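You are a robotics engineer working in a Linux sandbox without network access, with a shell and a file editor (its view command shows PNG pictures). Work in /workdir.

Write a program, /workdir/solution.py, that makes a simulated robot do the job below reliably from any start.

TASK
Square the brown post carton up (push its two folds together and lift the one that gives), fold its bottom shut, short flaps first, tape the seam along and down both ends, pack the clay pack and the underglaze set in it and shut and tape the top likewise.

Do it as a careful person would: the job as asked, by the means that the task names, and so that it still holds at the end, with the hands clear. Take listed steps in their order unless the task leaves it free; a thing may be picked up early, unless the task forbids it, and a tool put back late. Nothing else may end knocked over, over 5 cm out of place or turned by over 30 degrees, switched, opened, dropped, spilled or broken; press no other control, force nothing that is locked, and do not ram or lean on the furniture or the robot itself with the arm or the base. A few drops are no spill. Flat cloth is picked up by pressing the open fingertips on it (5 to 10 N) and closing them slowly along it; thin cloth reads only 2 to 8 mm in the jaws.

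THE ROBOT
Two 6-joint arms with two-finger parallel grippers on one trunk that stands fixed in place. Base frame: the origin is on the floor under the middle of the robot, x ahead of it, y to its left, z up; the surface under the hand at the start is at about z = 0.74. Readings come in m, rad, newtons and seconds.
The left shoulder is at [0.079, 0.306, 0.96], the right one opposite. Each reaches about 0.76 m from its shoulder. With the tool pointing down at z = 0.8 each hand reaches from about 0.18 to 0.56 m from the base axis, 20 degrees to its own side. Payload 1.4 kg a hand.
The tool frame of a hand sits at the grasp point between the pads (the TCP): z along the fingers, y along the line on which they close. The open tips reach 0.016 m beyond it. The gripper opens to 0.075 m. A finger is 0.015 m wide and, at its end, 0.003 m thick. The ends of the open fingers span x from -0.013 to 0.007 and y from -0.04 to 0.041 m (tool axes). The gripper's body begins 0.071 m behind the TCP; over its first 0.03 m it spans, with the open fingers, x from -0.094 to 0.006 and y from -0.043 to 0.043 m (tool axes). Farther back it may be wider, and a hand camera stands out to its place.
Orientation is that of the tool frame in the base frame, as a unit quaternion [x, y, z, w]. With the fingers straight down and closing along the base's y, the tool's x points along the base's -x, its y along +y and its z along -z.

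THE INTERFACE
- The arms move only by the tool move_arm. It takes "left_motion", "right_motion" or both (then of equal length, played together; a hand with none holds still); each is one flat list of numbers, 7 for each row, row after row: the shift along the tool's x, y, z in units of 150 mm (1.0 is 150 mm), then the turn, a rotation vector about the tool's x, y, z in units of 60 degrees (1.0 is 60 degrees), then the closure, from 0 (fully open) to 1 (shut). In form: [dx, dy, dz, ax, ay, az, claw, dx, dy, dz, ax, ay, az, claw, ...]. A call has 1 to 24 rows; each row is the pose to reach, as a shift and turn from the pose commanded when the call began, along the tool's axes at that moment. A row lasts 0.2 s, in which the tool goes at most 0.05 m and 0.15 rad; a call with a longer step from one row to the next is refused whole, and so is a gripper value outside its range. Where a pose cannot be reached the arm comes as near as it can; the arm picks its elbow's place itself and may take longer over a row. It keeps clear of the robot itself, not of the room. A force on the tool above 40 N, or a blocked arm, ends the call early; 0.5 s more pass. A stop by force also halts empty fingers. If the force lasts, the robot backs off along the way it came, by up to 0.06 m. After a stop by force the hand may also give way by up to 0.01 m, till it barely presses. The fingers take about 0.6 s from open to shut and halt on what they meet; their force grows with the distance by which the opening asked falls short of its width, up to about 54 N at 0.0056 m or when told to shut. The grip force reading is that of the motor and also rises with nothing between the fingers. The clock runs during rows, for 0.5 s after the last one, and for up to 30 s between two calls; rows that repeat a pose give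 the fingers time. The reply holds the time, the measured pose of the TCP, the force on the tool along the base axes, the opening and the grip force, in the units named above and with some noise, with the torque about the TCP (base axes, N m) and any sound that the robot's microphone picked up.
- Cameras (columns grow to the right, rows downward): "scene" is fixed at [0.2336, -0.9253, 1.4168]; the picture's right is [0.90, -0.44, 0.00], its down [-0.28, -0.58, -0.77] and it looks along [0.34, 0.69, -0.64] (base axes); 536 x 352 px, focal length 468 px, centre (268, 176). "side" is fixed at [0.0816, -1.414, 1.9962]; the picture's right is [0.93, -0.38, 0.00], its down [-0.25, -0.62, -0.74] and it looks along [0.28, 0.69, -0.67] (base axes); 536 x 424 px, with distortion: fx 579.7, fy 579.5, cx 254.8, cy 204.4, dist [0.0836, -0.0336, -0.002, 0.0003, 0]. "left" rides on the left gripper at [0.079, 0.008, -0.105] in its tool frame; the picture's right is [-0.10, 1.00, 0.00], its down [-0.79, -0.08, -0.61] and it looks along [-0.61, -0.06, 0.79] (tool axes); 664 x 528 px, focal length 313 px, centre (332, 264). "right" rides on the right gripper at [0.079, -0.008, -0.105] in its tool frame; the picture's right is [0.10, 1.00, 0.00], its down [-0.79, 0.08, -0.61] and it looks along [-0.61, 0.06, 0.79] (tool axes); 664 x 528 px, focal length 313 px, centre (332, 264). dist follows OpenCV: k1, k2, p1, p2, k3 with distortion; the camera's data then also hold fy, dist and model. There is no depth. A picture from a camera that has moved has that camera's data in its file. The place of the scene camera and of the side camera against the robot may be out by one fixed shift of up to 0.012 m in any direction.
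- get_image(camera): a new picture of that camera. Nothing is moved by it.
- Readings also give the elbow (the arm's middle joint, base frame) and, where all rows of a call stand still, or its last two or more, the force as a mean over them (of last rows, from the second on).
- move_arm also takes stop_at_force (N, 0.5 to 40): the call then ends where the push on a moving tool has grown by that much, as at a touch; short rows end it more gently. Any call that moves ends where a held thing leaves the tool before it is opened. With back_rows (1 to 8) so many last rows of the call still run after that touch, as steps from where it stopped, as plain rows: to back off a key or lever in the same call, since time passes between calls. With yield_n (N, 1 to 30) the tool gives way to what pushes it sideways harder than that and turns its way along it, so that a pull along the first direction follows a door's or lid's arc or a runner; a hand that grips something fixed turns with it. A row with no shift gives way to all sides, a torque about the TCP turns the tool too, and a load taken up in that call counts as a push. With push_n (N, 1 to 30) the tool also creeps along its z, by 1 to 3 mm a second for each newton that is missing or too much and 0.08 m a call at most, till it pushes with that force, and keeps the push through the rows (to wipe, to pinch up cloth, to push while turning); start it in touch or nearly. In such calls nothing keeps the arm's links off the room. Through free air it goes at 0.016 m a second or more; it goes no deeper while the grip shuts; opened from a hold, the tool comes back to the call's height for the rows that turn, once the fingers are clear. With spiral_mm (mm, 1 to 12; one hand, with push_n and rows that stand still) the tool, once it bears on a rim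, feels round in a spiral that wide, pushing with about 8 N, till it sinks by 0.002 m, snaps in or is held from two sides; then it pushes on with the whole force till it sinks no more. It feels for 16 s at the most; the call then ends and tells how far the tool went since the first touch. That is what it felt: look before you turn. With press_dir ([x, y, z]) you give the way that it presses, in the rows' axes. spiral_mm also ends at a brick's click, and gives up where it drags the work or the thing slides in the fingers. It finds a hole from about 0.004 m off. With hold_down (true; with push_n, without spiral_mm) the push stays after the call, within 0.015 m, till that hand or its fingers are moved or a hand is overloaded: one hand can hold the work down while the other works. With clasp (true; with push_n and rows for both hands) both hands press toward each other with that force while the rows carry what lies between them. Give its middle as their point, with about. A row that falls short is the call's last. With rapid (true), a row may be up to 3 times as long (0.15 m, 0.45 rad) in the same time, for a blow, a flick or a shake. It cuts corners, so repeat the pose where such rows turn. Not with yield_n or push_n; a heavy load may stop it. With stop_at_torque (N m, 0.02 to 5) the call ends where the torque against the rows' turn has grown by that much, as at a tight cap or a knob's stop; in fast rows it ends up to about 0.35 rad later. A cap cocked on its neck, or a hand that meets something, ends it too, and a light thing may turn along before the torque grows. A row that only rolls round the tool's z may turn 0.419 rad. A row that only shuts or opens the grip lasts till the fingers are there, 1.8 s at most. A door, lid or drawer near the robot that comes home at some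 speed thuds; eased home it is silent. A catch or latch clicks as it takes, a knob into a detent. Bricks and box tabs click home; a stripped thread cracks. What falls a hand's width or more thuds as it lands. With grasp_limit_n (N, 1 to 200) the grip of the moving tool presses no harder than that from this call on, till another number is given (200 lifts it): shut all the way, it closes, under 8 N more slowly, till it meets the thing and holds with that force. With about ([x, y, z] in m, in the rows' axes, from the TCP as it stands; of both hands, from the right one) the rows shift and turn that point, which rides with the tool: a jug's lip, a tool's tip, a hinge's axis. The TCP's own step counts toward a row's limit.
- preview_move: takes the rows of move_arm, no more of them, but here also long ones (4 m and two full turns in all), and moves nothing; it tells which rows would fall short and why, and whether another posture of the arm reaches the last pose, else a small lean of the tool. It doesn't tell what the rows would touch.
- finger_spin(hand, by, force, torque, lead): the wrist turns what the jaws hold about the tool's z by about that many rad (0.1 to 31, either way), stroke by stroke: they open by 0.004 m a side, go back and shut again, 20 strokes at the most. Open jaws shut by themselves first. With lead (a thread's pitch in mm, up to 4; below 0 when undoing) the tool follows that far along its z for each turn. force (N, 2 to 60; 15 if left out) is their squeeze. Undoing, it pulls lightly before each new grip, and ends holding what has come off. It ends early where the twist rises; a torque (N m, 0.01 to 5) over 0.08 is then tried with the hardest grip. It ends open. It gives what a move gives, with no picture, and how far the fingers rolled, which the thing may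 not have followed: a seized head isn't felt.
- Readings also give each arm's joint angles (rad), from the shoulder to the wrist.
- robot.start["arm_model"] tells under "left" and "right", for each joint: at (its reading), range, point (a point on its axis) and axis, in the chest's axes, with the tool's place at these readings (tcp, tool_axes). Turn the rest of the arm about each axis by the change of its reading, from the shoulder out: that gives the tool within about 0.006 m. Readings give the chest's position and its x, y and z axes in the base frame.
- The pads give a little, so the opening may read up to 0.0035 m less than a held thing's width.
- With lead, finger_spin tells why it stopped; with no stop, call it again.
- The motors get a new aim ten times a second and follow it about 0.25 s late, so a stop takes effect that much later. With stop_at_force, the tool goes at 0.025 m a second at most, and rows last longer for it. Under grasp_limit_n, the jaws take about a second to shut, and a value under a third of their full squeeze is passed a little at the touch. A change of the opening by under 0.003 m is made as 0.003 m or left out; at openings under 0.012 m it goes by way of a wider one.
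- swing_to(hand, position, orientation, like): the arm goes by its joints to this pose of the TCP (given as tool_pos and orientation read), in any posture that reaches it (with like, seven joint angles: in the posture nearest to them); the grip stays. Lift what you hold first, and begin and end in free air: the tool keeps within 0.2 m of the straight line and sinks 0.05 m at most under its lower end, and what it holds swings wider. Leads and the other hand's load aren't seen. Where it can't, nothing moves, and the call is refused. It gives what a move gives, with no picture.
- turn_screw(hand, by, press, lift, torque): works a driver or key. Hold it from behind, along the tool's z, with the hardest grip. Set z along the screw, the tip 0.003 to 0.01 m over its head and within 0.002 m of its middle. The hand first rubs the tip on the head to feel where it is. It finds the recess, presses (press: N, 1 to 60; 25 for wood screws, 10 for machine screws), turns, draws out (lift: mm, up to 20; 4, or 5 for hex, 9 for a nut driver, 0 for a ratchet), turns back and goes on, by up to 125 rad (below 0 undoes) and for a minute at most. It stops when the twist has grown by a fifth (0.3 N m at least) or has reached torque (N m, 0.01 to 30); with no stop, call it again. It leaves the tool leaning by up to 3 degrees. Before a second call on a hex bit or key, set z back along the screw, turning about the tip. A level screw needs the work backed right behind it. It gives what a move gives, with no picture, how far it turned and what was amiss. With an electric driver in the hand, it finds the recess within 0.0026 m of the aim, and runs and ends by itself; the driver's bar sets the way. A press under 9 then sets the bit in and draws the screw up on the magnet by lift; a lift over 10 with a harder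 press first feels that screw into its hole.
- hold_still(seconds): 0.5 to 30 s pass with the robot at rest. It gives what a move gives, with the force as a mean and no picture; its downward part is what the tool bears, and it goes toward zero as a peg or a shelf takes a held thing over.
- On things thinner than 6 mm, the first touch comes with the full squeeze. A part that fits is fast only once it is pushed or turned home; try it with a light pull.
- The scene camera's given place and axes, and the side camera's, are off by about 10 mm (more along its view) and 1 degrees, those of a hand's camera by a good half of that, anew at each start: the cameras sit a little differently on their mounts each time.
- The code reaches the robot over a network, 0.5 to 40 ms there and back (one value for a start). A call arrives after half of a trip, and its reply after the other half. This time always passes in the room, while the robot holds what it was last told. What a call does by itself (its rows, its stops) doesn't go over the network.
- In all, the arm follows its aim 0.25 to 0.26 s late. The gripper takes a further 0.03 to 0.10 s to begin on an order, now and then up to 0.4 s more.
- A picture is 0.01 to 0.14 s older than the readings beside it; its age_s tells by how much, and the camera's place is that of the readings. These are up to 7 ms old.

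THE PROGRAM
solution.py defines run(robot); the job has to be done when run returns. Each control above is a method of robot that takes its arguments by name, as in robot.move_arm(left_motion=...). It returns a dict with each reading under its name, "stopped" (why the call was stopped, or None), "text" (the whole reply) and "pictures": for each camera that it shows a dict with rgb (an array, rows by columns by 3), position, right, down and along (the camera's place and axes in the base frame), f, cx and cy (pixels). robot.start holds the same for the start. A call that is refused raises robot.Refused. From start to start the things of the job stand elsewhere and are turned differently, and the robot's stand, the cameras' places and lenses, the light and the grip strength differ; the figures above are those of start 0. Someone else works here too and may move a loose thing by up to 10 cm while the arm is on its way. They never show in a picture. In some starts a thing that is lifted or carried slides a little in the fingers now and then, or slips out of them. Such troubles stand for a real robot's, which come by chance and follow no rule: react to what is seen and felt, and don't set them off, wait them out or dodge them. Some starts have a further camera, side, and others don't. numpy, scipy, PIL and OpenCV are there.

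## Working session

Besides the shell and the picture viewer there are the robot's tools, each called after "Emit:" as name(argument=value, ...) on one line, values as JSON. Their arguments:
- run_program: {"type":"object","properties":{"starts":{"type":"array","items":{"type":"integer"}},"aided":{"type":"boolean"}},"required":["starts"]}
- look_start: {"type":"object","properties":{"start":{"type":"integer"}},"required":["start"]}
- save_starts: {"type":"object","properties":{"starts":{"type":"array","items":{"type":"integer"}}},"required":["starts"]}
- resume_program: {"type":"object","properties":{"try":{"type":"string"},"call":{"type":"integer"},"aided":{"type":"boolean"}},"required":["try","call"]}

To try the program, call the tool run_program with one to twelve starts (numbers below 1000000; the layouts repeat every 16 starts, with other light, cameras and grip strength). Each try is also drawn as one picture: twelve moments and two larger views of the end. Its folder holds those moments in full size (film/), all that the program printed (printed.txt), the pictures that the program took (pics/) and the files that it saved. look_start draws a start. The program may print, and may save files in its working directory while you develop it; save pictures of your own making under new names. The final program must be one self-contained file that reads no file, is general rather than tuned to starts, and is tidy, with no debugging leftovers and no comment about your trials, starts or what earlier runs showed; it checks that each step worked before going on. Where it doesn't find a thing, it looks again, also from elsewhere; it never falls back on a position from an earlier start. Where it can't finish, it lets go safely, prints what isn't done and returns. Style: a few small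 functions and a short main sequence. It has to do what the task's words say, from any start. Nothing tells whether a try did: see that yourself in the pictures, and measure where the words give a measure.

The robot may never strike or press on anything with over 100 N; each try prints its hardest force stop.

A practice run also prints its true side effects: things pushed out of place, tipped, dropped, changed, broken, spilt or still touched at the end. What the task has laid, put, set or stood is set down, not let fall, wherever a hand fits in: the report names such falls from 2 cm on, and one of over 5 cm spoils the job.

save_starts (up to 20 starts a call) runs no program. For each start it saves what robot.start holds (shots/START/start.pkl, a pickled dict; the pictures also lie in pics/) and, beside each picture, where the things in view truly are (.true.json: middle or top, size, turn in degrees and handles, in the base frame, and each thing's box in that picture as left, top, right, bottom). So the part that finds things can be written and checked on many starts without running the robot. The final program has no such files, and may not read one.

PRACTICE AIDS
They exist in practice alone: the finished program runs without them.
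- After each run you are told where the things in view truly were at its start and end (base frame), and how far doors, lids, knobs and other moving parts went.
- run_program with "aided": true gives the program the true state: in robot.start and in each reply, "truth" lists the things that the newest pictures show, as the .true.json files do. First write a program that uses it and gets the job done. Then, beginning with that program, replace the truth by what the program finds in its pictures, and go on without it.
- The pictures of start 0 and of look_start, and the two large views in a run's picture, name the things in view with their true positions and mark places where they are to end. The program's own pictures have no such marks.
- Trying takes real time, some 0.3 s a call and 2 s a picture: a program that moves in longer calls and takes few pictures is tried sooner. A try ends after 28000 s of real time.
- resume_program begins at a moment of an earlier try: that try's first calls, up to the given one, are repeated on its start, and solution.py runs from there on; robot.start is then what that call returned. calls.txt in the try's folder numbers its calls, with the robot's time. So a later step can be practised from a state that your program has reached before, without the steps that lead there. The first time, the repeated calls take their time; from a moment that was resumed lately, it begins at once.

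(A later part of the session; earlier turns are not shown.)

```bash
cd /workdir/src; ls -la; wc -l p*.py; cat p1_core.py p2_cal.py
```

```text
total 168
drwxr-xr-x 2 agent agent  4096 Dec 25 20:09 .
drwxr-xr-x 9 agent agent  4096 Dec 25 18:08 ..
-rw-r--r-- 1 agent agent  5914 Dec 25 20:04 dbg.py
-rw-r--r-- 1 agent agent   265 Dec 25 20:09 ed.py
-rw-r--r-- 1 agent agent  2193 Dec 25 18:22 lay.pk
-rw-r--r-- 1 agent agent   750 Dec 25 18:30 mk.py
-rw-r--r-- 1 agent agent   760 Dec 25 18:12 o_cal.py
-rw-r--r-- 1 agent agent  1040 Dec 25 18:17 o_col.py
-rw-r--r-- 1 agent agent    88 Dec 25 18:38 o_f.py
-rw-r--r-- 1 agent agent  1399 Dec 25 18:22 o_lay.py
-rw-r--r-- 1 agent agent   587 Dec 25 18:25 o_leaf.py
-rw-r--r-- 1 agent agent   535 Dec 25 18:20 o_m.py
-rw-r--r-- 1 agent agent   798 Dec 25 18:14 o_mos.py
-rw-r--r-- 1 agent agent  1222 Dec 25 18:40 o_r.py
-rw-r--r-- 1 agent agent   533 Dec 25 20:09 o_t.py
-rw-r--r-- 1 agent agent   426 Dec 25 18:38 o_v.py
-rw-r--r-- 1 agent agent   356 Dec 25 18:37 o_v2.py
-rw-r--r-- 1 agent agent  3974 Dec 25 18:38 off.py
-rw-r--r-- 1 agent agent 11700 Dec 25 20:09 p1_core.py
-rw-r--r-- 1 agent agent  5298 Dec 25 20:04 p2_cal.py
-rw-r--r-- 1 agent agent 11585 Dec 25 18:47 p3_vision.py
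-rw-r--r-- 1 agent agent  3754 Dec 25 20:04 p4_find.py
-rw-r--r-- 1 agent agent  5442 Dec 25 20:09 p5_hands.py
-rw-r--r-- 1 agent agent  3991 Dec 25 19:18 p6_square.py
-rw-r--r-- 1 agent agent  6557 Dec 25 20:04 p7_fold.py
-rw-r--r-- 1 agent agent  5155 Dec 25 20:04 p8_tape.py
-rw-r--r-- 1 agent agent  2742 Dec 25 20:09 p9_pack.py
-rw-r--r-- 1 agent agent  3831 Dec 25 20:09 smoke.py
-rw-r--r-- 1 agent agent   512 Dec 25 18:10 x1.py
-rw-r--r-- 1 agent agent   336 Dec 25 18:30 x2.py
-rw-r--r-- 1 agent agent   316 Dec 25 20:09 x3.py
-rw-r--r-- 1 agent agent  1083 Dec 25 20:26 x4.py
-rw-r--r-- 1 agent agent  1596 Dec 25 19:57 x5.py
  285 p1_core.py
  112 p2_cal.py
  237 p3_vision.py
   77 p4_find.py
  136 p5_hands.py
   93 p6_square.py
  154 p7_fold.py
  128 p8_tape.py
   76 p9_pack.py
 1298 total
"""Square up, shut, pack and tape a post carton with two soft arms and their hand cameras.

Places are in the base frame with heights counted from the table top. On the carton, u runs
along the seam to the robot's right and v runs away from the robot.
"""
from contextlib import suppress

import cv2
import numpy as np
from scipy.optimize import least_squares, minimize
from scipy.spatial.transform import Rotation

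X, Y, Z = np.eye(3)
rad, norm, inv = np.radians, np.linalg.norm, np.linalg.inv


class Trouble(Exception):
    """Something did not go as planned."""


# ---------------------------------------------------------------- geometry

def unit(v):
    return np.asarray(v, float) / norm(v, axis=-1, keepdims=True)


def rot(v):
    return cv2.Rodrigues(np.asarray(v, float))[0]


def pose(p, R=np.eye(3)):
    T = np.eye(4)
    T[:3, :3], T[:3, 3] = R, p
    return T


def screw(x):
    """The pose for a shift and a rotation vector."""
    return pose(x[:3], rot(x[3:6]))


def between(A, B):
    """The shift and the rotation vector that lead from A to B, in A's axes."""
    D = inv(A) @ B
    return np.r_[D[:3, 3], Rotation.from_matrix(D[:3, :3]).as_rotvec()]


def put(T, points):
    return points @ T[:3, :3].T + T[:3, 3]


def moved(T, shift):
    return pose(shift) @ T


def level(p, yaw):
    return pose(p, rot(yaw * Z))


def heading(T):
    return np.arctan2(T[1, 0], T[0, 0])


def blend(A, B, part):
    """The pose part of the way from A to B."""
    return A @ screw(between(A, B) * part)


def wrap(angle, period=2 * np.pi):
    return (angle + period / 2) % period - period / 2


def tip(p, along, x):
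    """The tool pose with the fingertips at p, pointing along a direction."""
    z = unit(along)
    y = unit(np.cross(z, x))
    return pose(p - 0.016 * z, np.column_stack([np.cross(y, z), y, z]))


# ---------------------------------------------------------------- arms

LOW = np.array([-2.52, -1.47, 0.48, -1.47, 0.10, -1.99])
HIGH = np.array([2.95, 1.99, 2.99, 1.47, 3.04, 1.99])
UPPER, FORE, ELBOW_BEND = 0.264, 0.2523, 0.2402
STIFFNESS = np.array([80, 80, 80, 10, 10, 10.0])
FLEX = np.array([0.0012, 0.0012, 0.0012, 0.008, 0.010, 0.012])
FRICTION = np.array([0.0035, 0.0105, 0.0075, 0.0045, 0.0055, 0.0045])
HAND_WEIGHT, HAND_MIDDLE = np.array([0, 22, 8, 7, 8, 10.0]), np.array([-0.032, 0, -0.096])
TIPS = 0.016 * Z


class Arm:
    """One arm. `read` and `sent` are motor angles; `q` and `T` are the true angles and tool pose."""

    def __init__(self, bot, name, side):
        self.bot, self.name, self.side = bot, name, side
        self.claw, self.load, self.holds = 0.0, (0.0, TIPS), None
        self.set_errors(np.zeros(18))
        self.update(bot.robot.start)
        self.sent = self.read
        picture = bot.robot.start["pictures"][name]
        axes = np.column_stack([picture[k] for k in ("right", "down", "along")])
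        self.mount = inv(self.place(self.read)) @ pose(picture["position"] - 0.74 * Z, axes)

    def set_errors(self, x):
        """Take the zero errors of the joints, and the errors of the shoulder's and camera's place."""
        self.zero, self.skew = x[:6], screw(x[12:])
        self.base = moved(screw(x[6:12]), [0.06, -0.3 * self.side, 0.22])

    def update(self, reply):
        self.read = np.delete(reply[self.name + "_joint angles"], 2)
        self.width = reply[self.name + "_width"]

    @property
    def q(self):
        return self.read + self.bend(self.read)

    @property
    def T(self):
        return self.place(self.q)

    def chain(self, q):
        """The tool pose seen from the shoulder, and the Jacobian."""
        turn, aside, roll = self.side * np.array([q[0], np.pi / 2 - q[4], q[5]])
        out, n = np.array([[np.cos(turn), np.sin(turn), 0], [-np.sin(turn), np.cos(turn), 0]])
        upper, fore, hand = (np.sin(t) * out + np.cos(t) * Z for t in np.cumsum(q[1:4]) - [0, ELBOW_BEND, 0])
        joints = np.cumsum([0 * Z, 0.02 * out, UPPER * upper, FORE * fore, 0.074 * hand, 0 * Z], 0)
        z, x0 = np.cos(aside) * hand + np.sin(aside) * n, np.cross(n, hand)
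        x = np.cos(roll) * x0 + np.sin(roll) * np.cross(z, x0)
        p = joints[-1] + 0.1663 * z + 0.044 * x
        axes = np.array([self.side * Z, n, n, n, self.side * x0, self.side * z])
        return pose(p, np.column_stack([x, np.cross(z, x), z])), np.c_[np.cross(axes, p - joints), axes].T

    def place(self, q):
        return self.base @ self.chain(q)[0]

    def angles(self, T):
        """The joint angles for a tool pose, whether or not they are in range."""
        x, _, z, p = (inv(self.base) @ T)[:3].T
        wrist = p - 0.1663 * z - 0.044 * x
        out = unit(wrist * [1, 1, 0])
        n, pitch = np.cross(Z, out), np.arctan2(-z[2], z @ out)
        hand = np.cos(pitch) * out - np.sin(pitch) * Z
        w, x0 = wrist - 0.074 * hand - 0.02 * out, np.cross(n, hand)
        elbow = np.arccos(np.clip((w @ w - UPPER**2 - FORE**2) / (2 * UPPER * FORE), -1, 1))
        lift = np.arctan2(w @ out, w[2]) - np.arctan2(FORE * np.sin(elbow), UPPER + FORE * np.cos(elbow))
        turn, aside = np.arctan2(out[1], out[0]), np.arcsin(z @ n)
        roll = np.arctan2(np.cross(x0, x) @ z, x0 @ x)
        return np.array([self.side * turn, lift, elbow + ELBOW_BEND, pitch + np.pi / 2 - lift - elbow - ELBOW_BEND,
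                         np.pi / 2 - self.side * aside, self.side * roll])

    def margin(self, T):
        """How far the pose is from the end of a joint; below zero it is out of reach."""
        q = self.angles(T) - self.zero
        return min(*(q - LOW), *(HIGH - q))

    def reach(self, T):
        """Joint angles that put the fingertips where T has them, leaning as little as need be."""
        if self.margin(T) >= 0:
            return self.angles(T)
        low, high = LOW + self.zero, HIGH + self.zero
        miss = lambda q: between(T @ pose(TIPS), self.place(q) @ pose(TIPS)) * np.repeat([1, 0.02], 3)
        return least_squares(miss, np.clip(self.angles(T), low + 1e-3, high - 1e-3), bounds=(low, high)).x

    def torque(self, q, force, at):
        """The joint torques that give a force at a point of the tool."""
        T, J = self.chain(q)
        return J.T @ np.r_[force, np.cross(T[:3, :3] @ at, force)]

    def bend(self, q):
        """True less read joint angles."""
        weight, middle = self.load
        return self.zero + FLEX * (HAND_WEIGHT * self.torque(q, -Z, HAND_MIDDLE) + self.torque(q, -weight * Z, middle))

    def order(self, q, force=0 * Z, at=TIPS):
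        """The motor angles that hold the soft arm at q while it pushes with a force."""
        weight, middle = self.load
        return (q - self.bend(q) + self.torque(q, weight * Z, middle) / STIFFNESS
                + self.torque(q, force, at) * (1 / STIFFNESS + FLEX))

    def lead(self, qs, force=0 * Z, at=TIPS):
        """Motor angles that draw the arm through qs against the friction in its joints."""
        drag, orders = np.zeros(6), []
        for before, q in zip([self.q, *qs], qs):
            drag = np.clip(drag + 4 * (q - before), -FRICTION, FRICTION)
            orders.append(self.order(q, force, at) + drag)
        return orders

    def short_of(self, T):
        return norm(put(T, TIPS) - put(self.T, TIPS))

    def spring(self, T):
        """The force that holds the fingertips back from where T has them."""
        J = np.array([self.torque(self.q, e, TIPS) for e in (X, Y, Z)])
        return np.linalg.solve(J / STIFFNESS @ J.T, put(T, TIPS) - put(self.T, TIPS))

    def move(self, *poses, force=0 * Z, **how):
        self.bot.move({self: poses}, {self: force}, **how)

    def grip(self, claw, limit=200):
        self.claw = claw
        self.bot.send({self: [self.sent] * 6}, grasp_limit_n=limit)

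    def regain(self):
        """After a call that was cut short, tell the motors anew to stay where they are."""
        self.sent = np.clip(self.order(self.q), LOW, HIGH)
        T = moved(self.chain(self.sent)[0], [0.06, -0.3 * self.side, 0.96])
        self.bot.call("swing_to", hand=self.name, position=T[:3, 3].tolist(),
                      orientation=Rotation.from_matrix(T[:3, :3]).as_quat().tolist(),
                      like=np.insert(self.sent, 2, 0).tolist())


def pieces(A, B, step, turn):
    d = between(A, B)
    return int(max(norm(d[:3]) / step, norm(d[3:]) / turn)) + 1


class Bot:
    """Both arms."""

    def __init__(self, robot):
        self.robot = robot
        self.arms = self.left, self.right = Arm(self, "left", -1), Arm(self, "right", 1)

    def call(self, tool, **args):
        try:
            reply = getattr(self.robot, tool)(**args)
        except self.robot.Refused as refusal:
            raise Trouble(str(refusal)) from refusal
        for arm in self.arms:
            arm.update(reply)
        return reply

    def wait(self, seconds):
        self.call("hold_still", seconds=seconds)

    def send(self, orders, **options):
        """Play motor angles, given for each arm in equal numbers."""
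        arms = list(orders)
        rows = [np.array([arm.sent for arm in arms])]
        for goal in np.clip(np.stack(list(orders.values()), 1), LOW - 0.04, HIGH + 0.04):
            n = max(pieces(arm.place(a), arm.place(b), 0.047, 0.14) for arm, a, b in zip(arms, rows[-1], goal))
            rows += list(np.linspace(rows[-1], goal, n + 1)[1:])
        for i in range(1, len(rows), 24):
            part, motions = np.array(rows[i:i + 24]), {}
            for arm, qs in zip(arms, part.swapaxes(0, 1)):
                steps = [between(arm.place(arm.sent), arm.place(q)) / np.repeat([0.15, rad(60)], 3) for q in qs]
                motions[arm.name + "_motion"] = np.c_[steps, np.full(len(qs), arm.claw)].ravel().tolist()
            reply = self.call("move_arm", **motions, **options)
            for arm, q in zip(arms, part[-1]):
                arm.sent = q
            if reply["stopped"] or "out of reach" in reply["text"]:
                for arm in self.arms:
                    arm.regain()
                raise Trouble(reply["stopped"] or "a hand could not get there")

    def move(self, ways, forces=None, at=TIPS, step=0.04):
        """Take each arm in straight lines through its poses, pushing with its force."""
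        qs, now = {arm: [] for arm in ways}, [arm.T for arm in ways]
        for goals in zip(*ways.values()):
            n = max(pieces(A, B, step, min(0.12, 6 * step)) for A, B in zip(now, goals))
            for arm, A, B in zip(ways, now, goals):
                qs[arm] += [arm.reach(blend(A, B, k / n)) for k in range(1, n + 1)]
            now = goals
        self.send({arm: arm.lead(qs[arm], (forces or {}).get(arm, 0 * Z), at) for arm in ways})

    def swing(self, goals):
        """Take each arm by its joints through free air to its angles."""
        n = int(max(abs(q - arm.q).max() for arm, q in goals.items()) / 0.1) + 1
        ease = np.minimum(np.arange(1, n + 2) / n, 1)[:, None]
        self.send({arm: arm.lead(arm.q + ease * (q - arm.q)) for arm, q in goals.items()})

    def settle(self, goals, step=0.04):
        """Move to poses and then work off what friction leaves of the way."""
        self.move({arm: [T] for arm, T in goals.items()}, step=step)
        for _ in range(3):
            orders = {}
            for arm, T in goals.items():
                q = arm.reach(T)
                if arm.short_of(arm.place(q)) > 0.001:
                    lag, miss = arm.sent - arm.order(arm.q), q - arm.q
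                    fresh = np.clip(4 * miss, -FRICTION, FRICTION)
                    orders[arm] = [arm.order(q) + np.where((lag - fresh) * np.sign(miss) > 0, lag, fresh)]
            if orders:
                self.send(orders)


# ---------------------------------------------------------------- cameras

HOME = rad([20, -1, 82, 78, 69, -20])
SURVEY = rad([[36, -26, 102, 70, 86, -41], [42, -26, 138, 29, 100, -39], [12, 22, 80, 72, 60, -89],
              [7, 32, 63, 79, 49, -2], [-4, 28, 97, 48, 34, 82], [-43, 3, 145, 52, 20, 43],
              [-41, 13, 73, 78, 72, -8], [-9, -17, 92, 80, 108, -77], [30, -7, 139, 41, 148, -97],
              [28, 36, 74, 76, 122, -70], [26, 5, 80, 76, 105, 0], [20, -1, 82, 78, 69, -20]])
FINGERS = np.array([(220, 212), (264, 212), (264, 420), (305, 420), (305, 368), (395, 362), (388, 195), (432, 195),
                    (478, 262), (570, 322), (622, 400), (550, 490), (550, 528), (130, 528), (130, 478), (55, 400),
                    (82, 348), (188, 262)])

GREY, WHITE = (0, 360, 0, 0.17, 0.55), (0, 360, 0, 0.2, 1.18)
CARD, RED = (18, 28, 0.32, 1, 0.08), (348, 24, 0.35, 1, 0.15)
GREEN, PURPLE = (118, 60, 0.14, 1, 0.08), (255, 48, 0.18, 1, 0.1)


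class View:
    """A picture from a hand camera."""

    def __init__(self, arm):
        picture = arm.bot.robot.get_image(camera=arm.name)["pictures"][arm.name]
        self.arm, self.read, self.rgb = arm, arm.read, picture["rgb"]
        self.C = arm.T @ arm.mount @ arm.skew
        self.f, self.centre = picture["f"], np.array([picture["cx"], picture["cy"]]) - 0.5
        free = cv2.fillPoly(np.ones(self.rgb.shape[:2], np.uint8), [FINGERS if arm.claw == 0 else cv2.convexHull(FINGERS)], 0)
        self.free = free[:, ::-arm.side].copy()
        r, g, b = np.log(cv2.GaussianBlur(self.rgb.astype(np.float32), (0, 0), 0.7) + 25).transpose(2, 0, 1)
        self.tone = np.dstack([r - b, 2 * g - r - b, 0.2 * (r + g + b)])

    def project(self, points):
        p = (points - self.C[:3, 3]) @ self.C[:3, :3]
        return p[..., :2] / np.maximum(p[..., 2:], 0.01) * self.f + self.centre

    def mask(self, colour):
        """Where the picture has a colour, given by its hue and saturation against the table's grey."""
        balanced = cv2.blur(self.rgb, (3, 3)) / self.arm.grey
        hue, strength, light = cv2.split(cv2.cvtColor(balanced.astype(np.float32), cv2.COLOR_RGB2HSV))
        first, span, weakest, strongest, darkest = colour
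        found = ((hue - first) % 360 <= span) & (strength >= weakest) & (strength <= strongest) & (light > darkest)
        return cv2.medianBlur(found.astype(np.uint8), 3)


def features(view):
    """Rays and descriptors of the picture's features."""
    points, looks = cv2.SIFT_create(1500, contrastThreshold=0.03).detectAndCompute(view.rgb, view.free)
    xy = (np.array([p.pt for p in points]) - 0.25 - view.centre) / view.f
    return np.c_[xy, np.ones(len(xy))], np.sqrt(looks / looks.sum(1, keepdims=True))


def matches(views):
    """Rows of two view numbers and two rays that show the same point."""
    found, rows = [features(view) for view in views], []
    for a, (rays_a, looks_a) in enumerate(found):
        for b, (rays_b, looks_b) in enumerate(found[:a]):
            unlike = 1 - looks_a @ looks_b.T
            best, second = np.partition(unlike, 1)[:, :2].T
            clear = best < 0.6 * second
            p, q = rays_a[clear], rays_b[unlike.argmin(1)[clear]]
            if len(p) >= 15:
                _, agree = cv2.findEssentialMat(p[:, :2], q[:, :2], np.eye(3), cv2.USAC_MAGSAC, 0.999, 0.003)
                if agree is not None and agree.sum() >= 15:
                    k = np.flatnonzero(agree)[::agree.sum() // 50 + 1]
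                    rows.append(np.c_[np.tile([a, b], (len(k), 1)), unit(p[k]), unit(q[k])])
    return np.vstack(rows)


def slopes(f, x, h):
    y = f(x)
    return np.array([(f(x + h * e) - y) / h for e in np.eye(len(x))]).T


def calibrate(bot, views):
    """Fit the arms' errors so that the rays to the same point meet; give the share that do."""
    pairs = matches(views)
    a, b = pairs[:, :2].T.astype(int)
    spread = np.tile(np.repeat([0.012, 0.05, 0.05, 0.05, 0.05, 0.05, 0.02, 0.008, 0.005, 0.01], [1] * 6 + [3] * 4), 2)
    slack = np.repeat([0.0005, 0.0018], 3)

    def cameras(x):
        for arm, errors in zip(bot.arms, (x[:36] * spread).reshape(2, 18)):
            arm.set_errors(errors)
        return np.array([v.arm.place(v.read + v.arm.bend(v.read)) @ v.arm.mount @ v.arm.skew @ screw(play * slack)
                         for v, play in zip(views, x[36:].reshape(-1, 6))])

    def gaps(x):
        C = cameras(x)
        p, q = (C[a, :3, :3] @ pairs[:, 2:5, None])[..., 0], (C[b, :3, :3] @ pairs[:, 5:, None])[..., 0]
        base = C[a, :3, 3] - C[b, :3, 3]
        m, n = np.cross(base, p), np.cross(base, q)
        return (m * q).sum(1) / np.sqrt((m * m + n * n).sum(1)) * views[0].f

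    x = np.zeros(36 + 6 * len(views))
    for k in range(24):
        if k % 4 == 0:
            J = slopes(gaps, x, 1e-4)
        r = gaps(x)
        w = 0.5 / (max(0.5, 30 * 0.7**k)**2 + r * r)
        x -= np.linalg.solve(J.T @ (w[:, None] * J) + np.eye(len(x)), J.T @ (w * r) + x)
    for view, C in zip(views, cameras(x)):
        view.C = C
    return (abs(gaps(x)) < 1).mean()


def survey(bot):
    """Look at the table from many postures."""
    views = []
    for q in SURVEY:
        bot.swing({arm: q for arm in bot.arms})
        views += [View(arm) for arm in bot.arms]
    return views
```

```bash
cd /workdir/src; cat p3_vision.py p4_find.py
```

```text
# ---------------------------------------------------------------- fitting shapes to pictures

GRID = np.stack(np.meshgrid(np.arange(0.15, 0.85, 0.004), np.arange(-0.9, 0.6, 0.004), [0], indexing="ij"), -1)[:, :, 0]


def sample(image, at, mode=cv2.INTER_LINEAR):
    return cv2.remap(image, at.astype(np.float32), None, mode)


def share(views, masks, points):
    """For each point, the share of the pictures that have it in their mask."""
    hits = seen = 0.0
    for view, mask in zip(views, masks):
        at = view.project(points)
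        hits, seen = hits + sample(mask & view.free, at, cv2.INTER_NEAREST), seen + sample(view.free, at, cv2.INTER_NEAREST)
    return hits / np.maximum(seen, min(len(views), 2))


def block(low, high):
    """The six faces of a box."""
    corners = np.array([[(low, high)[i >> k & 1][k] for k in range(3)] for i in range(8)], float)
    return corners[[[0, 2, 3, 1], [4, 5, 7, 6], [0, 1, 5, 4], [2, 6, 7, 3], [0, 4, 6, 2], [1, 3, 7, 5]]]


def sides(faces):
    return np.stack([faces, np.roll(faces, -1, 1)], 2).reshape(-1, 2, 3)


def hidden(points, faces, eye):
    """Which points lie behind one of the faces."""
    a, b = faces[:, 1] - faces[:, 0], faces[:, 3] - faces[:, 0]
    M = inv(np.stack([a, b, np.cross(a, b)], 2))
    start, way = np.einsum("fij,fj->fi", M, eye - faces[:, 0]), np.einsum("fij,pj->pfi", M, points - eye)
    t = -start[:, 2] / (way[..., 2] + 1e-12)
    inside = (abs(start[:, :2] + t[..., None] * way[..., :2] - 0.5) < 0.5).all(2)
    return (inside & (t > 0) & (t < 1 - 0.002 / norm(points - eye, axis=1)[:, None])).any(1)


def nearest_edges(view, points, along, reach):
    """Where the picture has an edge across from each point, its normal, its weight, and whether it is in view."""
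    at = view.project(points)
    way = unit(view.project(points + 0.01 * along) - at + 1e-9)
    normal, s = way[:, ::-1] * [1, -1], np.arange(-reach - 1.5, reach + 2)
    line = at[:, None] + s[:, None] * normal[:, None]
    step = norm(np.diff(sum(sample(view.tone, line + k * way[:, None]) for k in (-2, 0, 2)) / 3, axis=1), axis=2)
    a, b, c, s = step[:, :-2], step[:, 1:-1], step[:, 2:], s[2:-1] - 0.5
    peak = (b >= a) & (b >= c)
    best = np.arange(len(at)), (peak * np.minimum(b, 0.12) * np.exp(-(s / reach)**2)).argmax(1)
    shift = (s + np.clip(0.5 * (a - c) / np.minimum(a - 2 * b + c, -1e-6), -0.5, 0.5))[best]
    in_view = sample(view.free, line, cv2.INTER_NEAREST).min(1)
    return at + shift[:, None] * normal, normal, in_view * (peak * np.clip(b / 0.04 - 0.25, 0, 1))[best], in_view


class Thing:
    """A thing with a pose T, the angles of its joints, and a body of four-sided faces."""
    joints, least_fill, least_sharp = np.zeros(0), 0.4, 0.35

    @property
    def middle(self):
        return put(self.T, self.faces(self.joints)).mean((0, 1))

    def edges(self, joints):
        return sides(self.faces(joints))

    def changed(self, x):
        """The pose and the joints after a shift, a turn about the middle and a change of the joints."""
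        return pose(self.T[:3, 3] + x[:3], rot(x[3:6]) @ self.T[:3, :3]), self.joints + x[6:]

    def shape(self, x, part):
        T, joints = self.changed(x)
        return put(T, part(joints))

    def mask(self, view):
        return cv2.morphologyEx(view.mask(self.colour), cv2.MORPH_CLOSE, np.ones((9, 9)))

    def cover(self, x, views, masks):
        """How many pixels of the silhouettes have the thing's colour, and how many there are."""
        faces, hits, area = self.shape(x, self.faces), 0, 1
        for view, (mask, free) in zip(views, masks):
            inside = np.zeros_like(mask)
            for face in ((view.project(faces) - 1) / 3 * 16).astype(np.int32):
                cv2.fillConvexPoly(inside, face, 1, shift=4)
            hits, area = hits + cv2.countNonZero(inside & mask), area + cv2.countNonZero(inside & free)
        return hits, area

    def overlap(self, views, masks, spread):
        """The change that lays the silhouettes best on the thing's colour."""
        def score(x):
            hits, area = self.cover(x, views, masks)
            return hits - 0.6 * self.least_fill * area - 3 * norm(x / (spread + 1e-9))**2

        rng, x = np.random.default_rng(0), 0 * spread
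        best = score(x)
        for size in np.geomspace(1, 0.02, 200 * np.count_nonzero(spread)):
            trial = x + size * spread * rng.normal(size=len(x)) * (rng.random(len(x)) < 0.5)
            if (better := score(trial)) > best:
                x, best = trial, better
        return x

    def snap(self, views, x, spread):
        """The change that lays the edges best on those of the pictures, and the share that then fit."""
        ends, x0 = self.shape(x, self.edges), x
        counts = np.maximum(norm(ends[:, 1] - ends[:, 0], axis=1) / 0.006, 1).astype(int)
        edge = np.repeat(np.arange(len(counts)), counts)
        t = np.concatenate([(np.arange(n) + 0.5) / n for n in counts])[:, None]

        def outline(x):
            a, b = self.shape(x, self.edges)[edge].swapaxes(0, 1)
            return a + t * (b - a), b - a

        def misses(x):
            points = outline(x)[0]
            return np.concatenate([((view.project(points[k]) - at) * normal).sum(1)
                                   for view, k, at, normal in zip(views, shown, ats, normals)])

        for reach in (8, 5, 3, 2):
            (points, along), faces = outline(x), self.shape(x, self.faces)
            shown = [~hidden(points, faces, view.C[:3, 3]) for view in views]
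            ats, normals, weights, in_view = zip(*(nearest_edges(view, points[k], along[k], reach)
                                                   for view, k in zip(views, shown)))
            J = slopes(lambda d: misses(x + d * spread), 0 * x, 0.001)
            for _ in range(4):
                r = misses(x)
                w = 0.1 * np.concatenate(weights) / (1 + (4 * r / reach)**2)
                x = x - spread * np.linalg.solve(J.T @ (w[:, None] * J) + np.eye(len(x)),
                                                 J.T @ (w * r) + (x - x0) / (spread + 1e-9))
        return x, np.concatenate(weights) @ (abs(misses(x)) < 1.5) / (np.concatenate(in_view).sum() + 20)

    def fit(self, views, spread=(0.02, 0.02, 0, 0, 0, 0.3)):
        """Fit the thing to the pictures near where it is thought to be; tell whether it is there."""
        spread = np.pad(spread, (0, 6 + len(self.joints) - len(spread)))
        few, fits = views[::len(views) // 12 | 1], []
        masks = [((self.mask(view) & view.free)[1::3, 1::3], view.free[1::3, 1::3]) for view in few]
        for start in 0 * spread, self.overlap(few, masks, spread):
            x, sharp = self.snap(views, start, spread / 3)
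            fits.append((np.divide(*self.cover(x, few, masks)), sharp, x))
        self.filled, self.sharp, x = max(fits, key=lambda fit: fit[0] + fit[1])
        if self.filled < self.least_fill or self.sharp < self.least_sharp:
            return False
        self.T, self.joints = self.changed(x)
        return True

    def seek(self, views, table):
        """Put the thing where the pictures show most of its colour on the table."""
        votes = share(views, [self.mask(view) for view in views], GRID + self.middle * Z) * table
        votes = cv2.GaussianBlur(votes, (0, 0), self.radius / 0.004)
        self.T = moved(self.T, GRID.reshape(-1, 3)[votes.argmax()] - self.middle * [1, 1, 0])


class Pack(Thing):
    radius, squeeze = 0.02, 25

    def __init__(self, name, size, colour, weight):
        self.name, self.size, self.colour, self.weight, self.width = name, np.array(size), colour, weight, size[1]
        self.T = pose(size[2] / 2 * Z)

    def faces(self, joints):
        return block(-self.size / 2, self.size / 2)

    def mask(self, view):
        mask = cv2.morphologyEx(view.mask(self.colour), cv2.MORPH_OPEN, np.ones((3, 3)))
        label = view.mask(WHITE) & cv2.dilate(mask, np.ones((25, 25)))
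        mask = cv2.morphologyEx(mask | label, cv2.MORPH_CLOSE, np.ones((19, 19)))
        for patch in cv2.findContours(mask, cv2.RETR_EXTERNAL, cv2.CHAIN_APPROX_SIMPLE)[0]:
            cv2.fillConvexPoly(mask, cv2.convexHull(patch), 1)
        return mask

    def grasps(self, *tilts):
        """Tool poses across the pack, in its frame, that lean so many degrees toward the camera."""
        return [level(0 * Z, turn) @ tip([shift, 0, self.size[2] / 2 - 0.024], rot(-rad(tilt) * Y) @ -Z, -X)
                for turn in (0, np.pi) for tilt in tilts for shift in (0, -0.015, 0.015)]


class Gun(Thing):
    """The tape gun's red handle and hub: x runs from the handle to the roller, z along the axle."""
    name, colour, radius, weight, width, squeeze = "tape gun", RED, 0.04, 4.1, 0.022, 200
    AXLE, ROLLER = np.array([0.035, 0.0085, 0]), np.array([0.1415, -0.0505, 0])
    HANDLE = block([-0.155, -0.027, -0.015], [-0.032, -0.006, 0.015])
    RING = np.array([rot(turn * Z) @ X for turn in rad(np.arange(0, 360, 18))])

    def __init__(self):
        self.T = pose(0.029 * Z)

    def faces(self, joints):
        return np.vstack([self.HANDLE, (self.AXLE + 0.037 * self.RING + 0.027 * Z).reshape(4, 5, 3).swapaxes(0, 1)])

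    def edges(self, joints):
        rims = np.array([0.037 * self.RING + 0.027 * Z, 0.0545 * self.RING + 0.025 * Z])
        return np.vstack([sides(self.HANDLE), sides(self.AXLE + rims)])


class Carton(Thing):
    """The carton: x along the seam, y along the tube, z across it.

    Its joints are the angle between two walls, the four bottom flaps (toward -y) and the four top flaps.
    Of each four, the first and third are the long ones.
    """
    name, colour, radius, least_fill, least_sharp = "carton", CARD, 0.08, 0.88, 0.25
    WALL, BOTTOM, TOP = 0, np.arange(1, 5), np.arange(5, 9)

    def __init__(self):
        self.T, self.joints = level(0.078 * Z, -np.pi / 2), np.r_[rad(2), np.zeros(8)]

    @property
    def frame(self):
        """The frame of u, v and up, on the table under the carton."""
        return level(self.T[:3, 3] * [1, 1, 0], wrap(heading(self.T) + np.pi / 2, np.pi) - np.pi / 2)

    @property
    def lid(self):
        """The same axes, in the middle of the standing carton's upper face."""
        return level(put(self.T, 0.075 * np.cos(self.joints[0]) * X) + 0.0535 * Z, heading(self.frame))

    @property
    def upper(self):
        """The joints of the flaps that point up."""
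        return self.TOP if self.T[2, 1] > 0 else self.BOTTOM

    def rested(self, T):
        """The pose let down onto the table."""
        return moved(T, -put(T, self.faces(self.joints))[..., 2].min() * Z)

    def faces(self, joints):
        slant = np.cos(joints[0]) * X + np.sin(joints[0]) * Z
        ways = np.array([X, slant, -X, -slant])[:, None]
        out = ways[..., ::-1] * [1, 0, -1]
        corners = np.cumsum([[-0.11, 0, -0.075], 0.22 * X, 0.15 * slant, -0.22 * X, -0.15 * slant], 0)
        lines = np.stack([corners[:-1], corners[1:]], 1) + 0.003 * out + 0.0015 * ways * [[-1], [1]]
        half = np.array([0.0505, 0.047, 0.0505, 0.047])[:, None, None] * Y
        faces = [np.hstack([lines - half, (lines + half)[:, ::-1]])]
        for end, angles in ((-1, joints[self.BOTTOM]), (1, joints[self.TOP])):
            cos, sin = np.cos(angles)[:, None, None], np.sin(angles)[:, None, None]
            hinge = lines + end * half + 0.003 * (ways * [[1], [-1]] + (cos - 1) * out + sin * end * Y)
            faces.append(np.hstack([hinge, (hinge + 0.0762 * (cos * end * Y - sin * out))[:, ::-1]]))
        return np.vstack(faces)


def find_table(bot, views):
    """Learn the table's grey in each camera, and where its edges are."""
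    for arm in bot.arms:
        spots = [(view, view.project(GRID[60:110:2, 60:280:2])) for view in views if view.arm is arm]
        colours = np.vstack([sample(view.rgb, at)[sample(view.free, at) > 0] for view, at in spots])
        arm.grey = np.median(colours[colours[:, 2] > 0.85 * colours[:, 0]], 0)
    top = (share(views, [view.mask(GREY) for view in views], GRID) > 0.6).astype(np.uint8)
    _, parts, sizes, _ = cv2.connectedComponentsWithStats(cv2.morphologyEx(top, cv2.MORPH_OPEN, np.ones((3, 3))))
    top = parts == 1 + sizes[1:, -1].argmax()
    bot.front = GRID[top.sum(1) > 50, 0, 0].min()
    near = GRID[..., 0] < bot.front + 0.4
    ys = GRID[0, (top & near).sum(0) > 40, 1]
    bot.left_edge = ys.max()
    bot.table = near & (GRID[..., 0] > bot.front) & (GRID[..., 1] > ys.min()) & (GRID[..., 1] < ys.max())


def level_by(bot, views, things):
    """Tilt and lift the calibration so that these things lie on the table."""
    feet = []
    for thing in things:
        thing.seek(views, bot.table)
        if not thing.fit(views, [0.03, 0.03, 0, 0, 0, 0.8]):
            raise Trouble(f"the {thing.name} was not found")
        height, tilt = thing.T[2, 3], 0.02 * (thing is bot.carton)
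        spread = np.r_[0.005, 0.005, 0.005, tilt, tilt, 0.03, 0 * thing.joints]
        T = thing.changed(thing.snap(views, thing.snap(views, 0 * spread, spread)[0], spread)[0])[0]
        under = [[u, v, -height] for u in (-0.11, 0.26) for v in (-0.12, 0.12)] if tilt else [-height * Z] * 2
        feet += list(put(T, np.array(under)))
        thing.T = level([*T[:2, 3], height], heading(T))
    x, y, z = np.transpose(feet)
    a, b, c = np.linalg.lstsq(np.c_[x, y, 1 + 0 * z], z, rcond=None)[0]
    upright = pose(-c * Z, rot([-b, a, 0]))
    for arm in bot.arms:
        arm.base = upright @ arm.base
    for view in views:
        view.C = upright @ view.C


def get_bearings(bot):
    bot.carton, bot.gun = Carton(), Gun()
    bot.packs = [Pack("clay pack", [0.1, 0.052, 0.034], GREEN, 3), Pack("underglaze set", [0.12, 0.045, 0.036], PURPLE, 1.5)]
    bot.things = [bot.carton, bot.gun, *bot.packs]
    views = survey(bot)
    if calibrate(bot, views) < 0.6:
        raise Trouble("the pictures do not agree with the arms' readings")
    find_table(bot, views)
    level_by(bot, views, [bot.carton])
    level_by(bot, views, bot.things)
    bot.gun.home = bot.gun.T


def gaze(arm, target, eye=(0.28, 0.25, 0.31)):
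    """The joint angles from which the hand's camera sees the target, from high up on its own side."""
    eye = np.array([eye[0], -arm.side * np.clip(eye[1] - arm.side * target[1], 0.15, 0.5), eye[2]])
    way = unit(target - eye)
    return arm.reach(tip(eye, way + 0.2 * unit(np.cross(way, np.cross(way, Z))), -Z))


def look(bot, thing, bends=(), guesses=()):
    """Find a thing anew with the cameras of the hands near it; bends tell how unsure its joints are."""
    thing.views, guesses = [], guesses or [thing.T]
    arms = [arm for arm in bot.arms if -arm.side * thing.middle[1] > -0.1 - 2 * thing.radius]
    for arm in arms:
        arm.claw = 0.0
    for eye in (0.28, 0.25, 0.31), (0.42, 0.3, 0.33), (0.24, 0.15, 0.36):
        bot.swing({arm: gaze(arm, thing.middle, eye) for arm in arms})
        thing.views += [View(arm) for arm in arms]
        for thing.T in guesses:
            if thing.fit(thing.views, [0.02, 0.02, 0, 0, 0, 0.3, *bends]):
                return
        for thing.T in guesses:
            thing.seek(thing.views, bot.table)
            if thing.fit(thing.views, [0.03, 0.03, 0, 0, 0, 0.8, *bends]):
                return
    raise Trouble(f"the {thing.name} was not found")
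```

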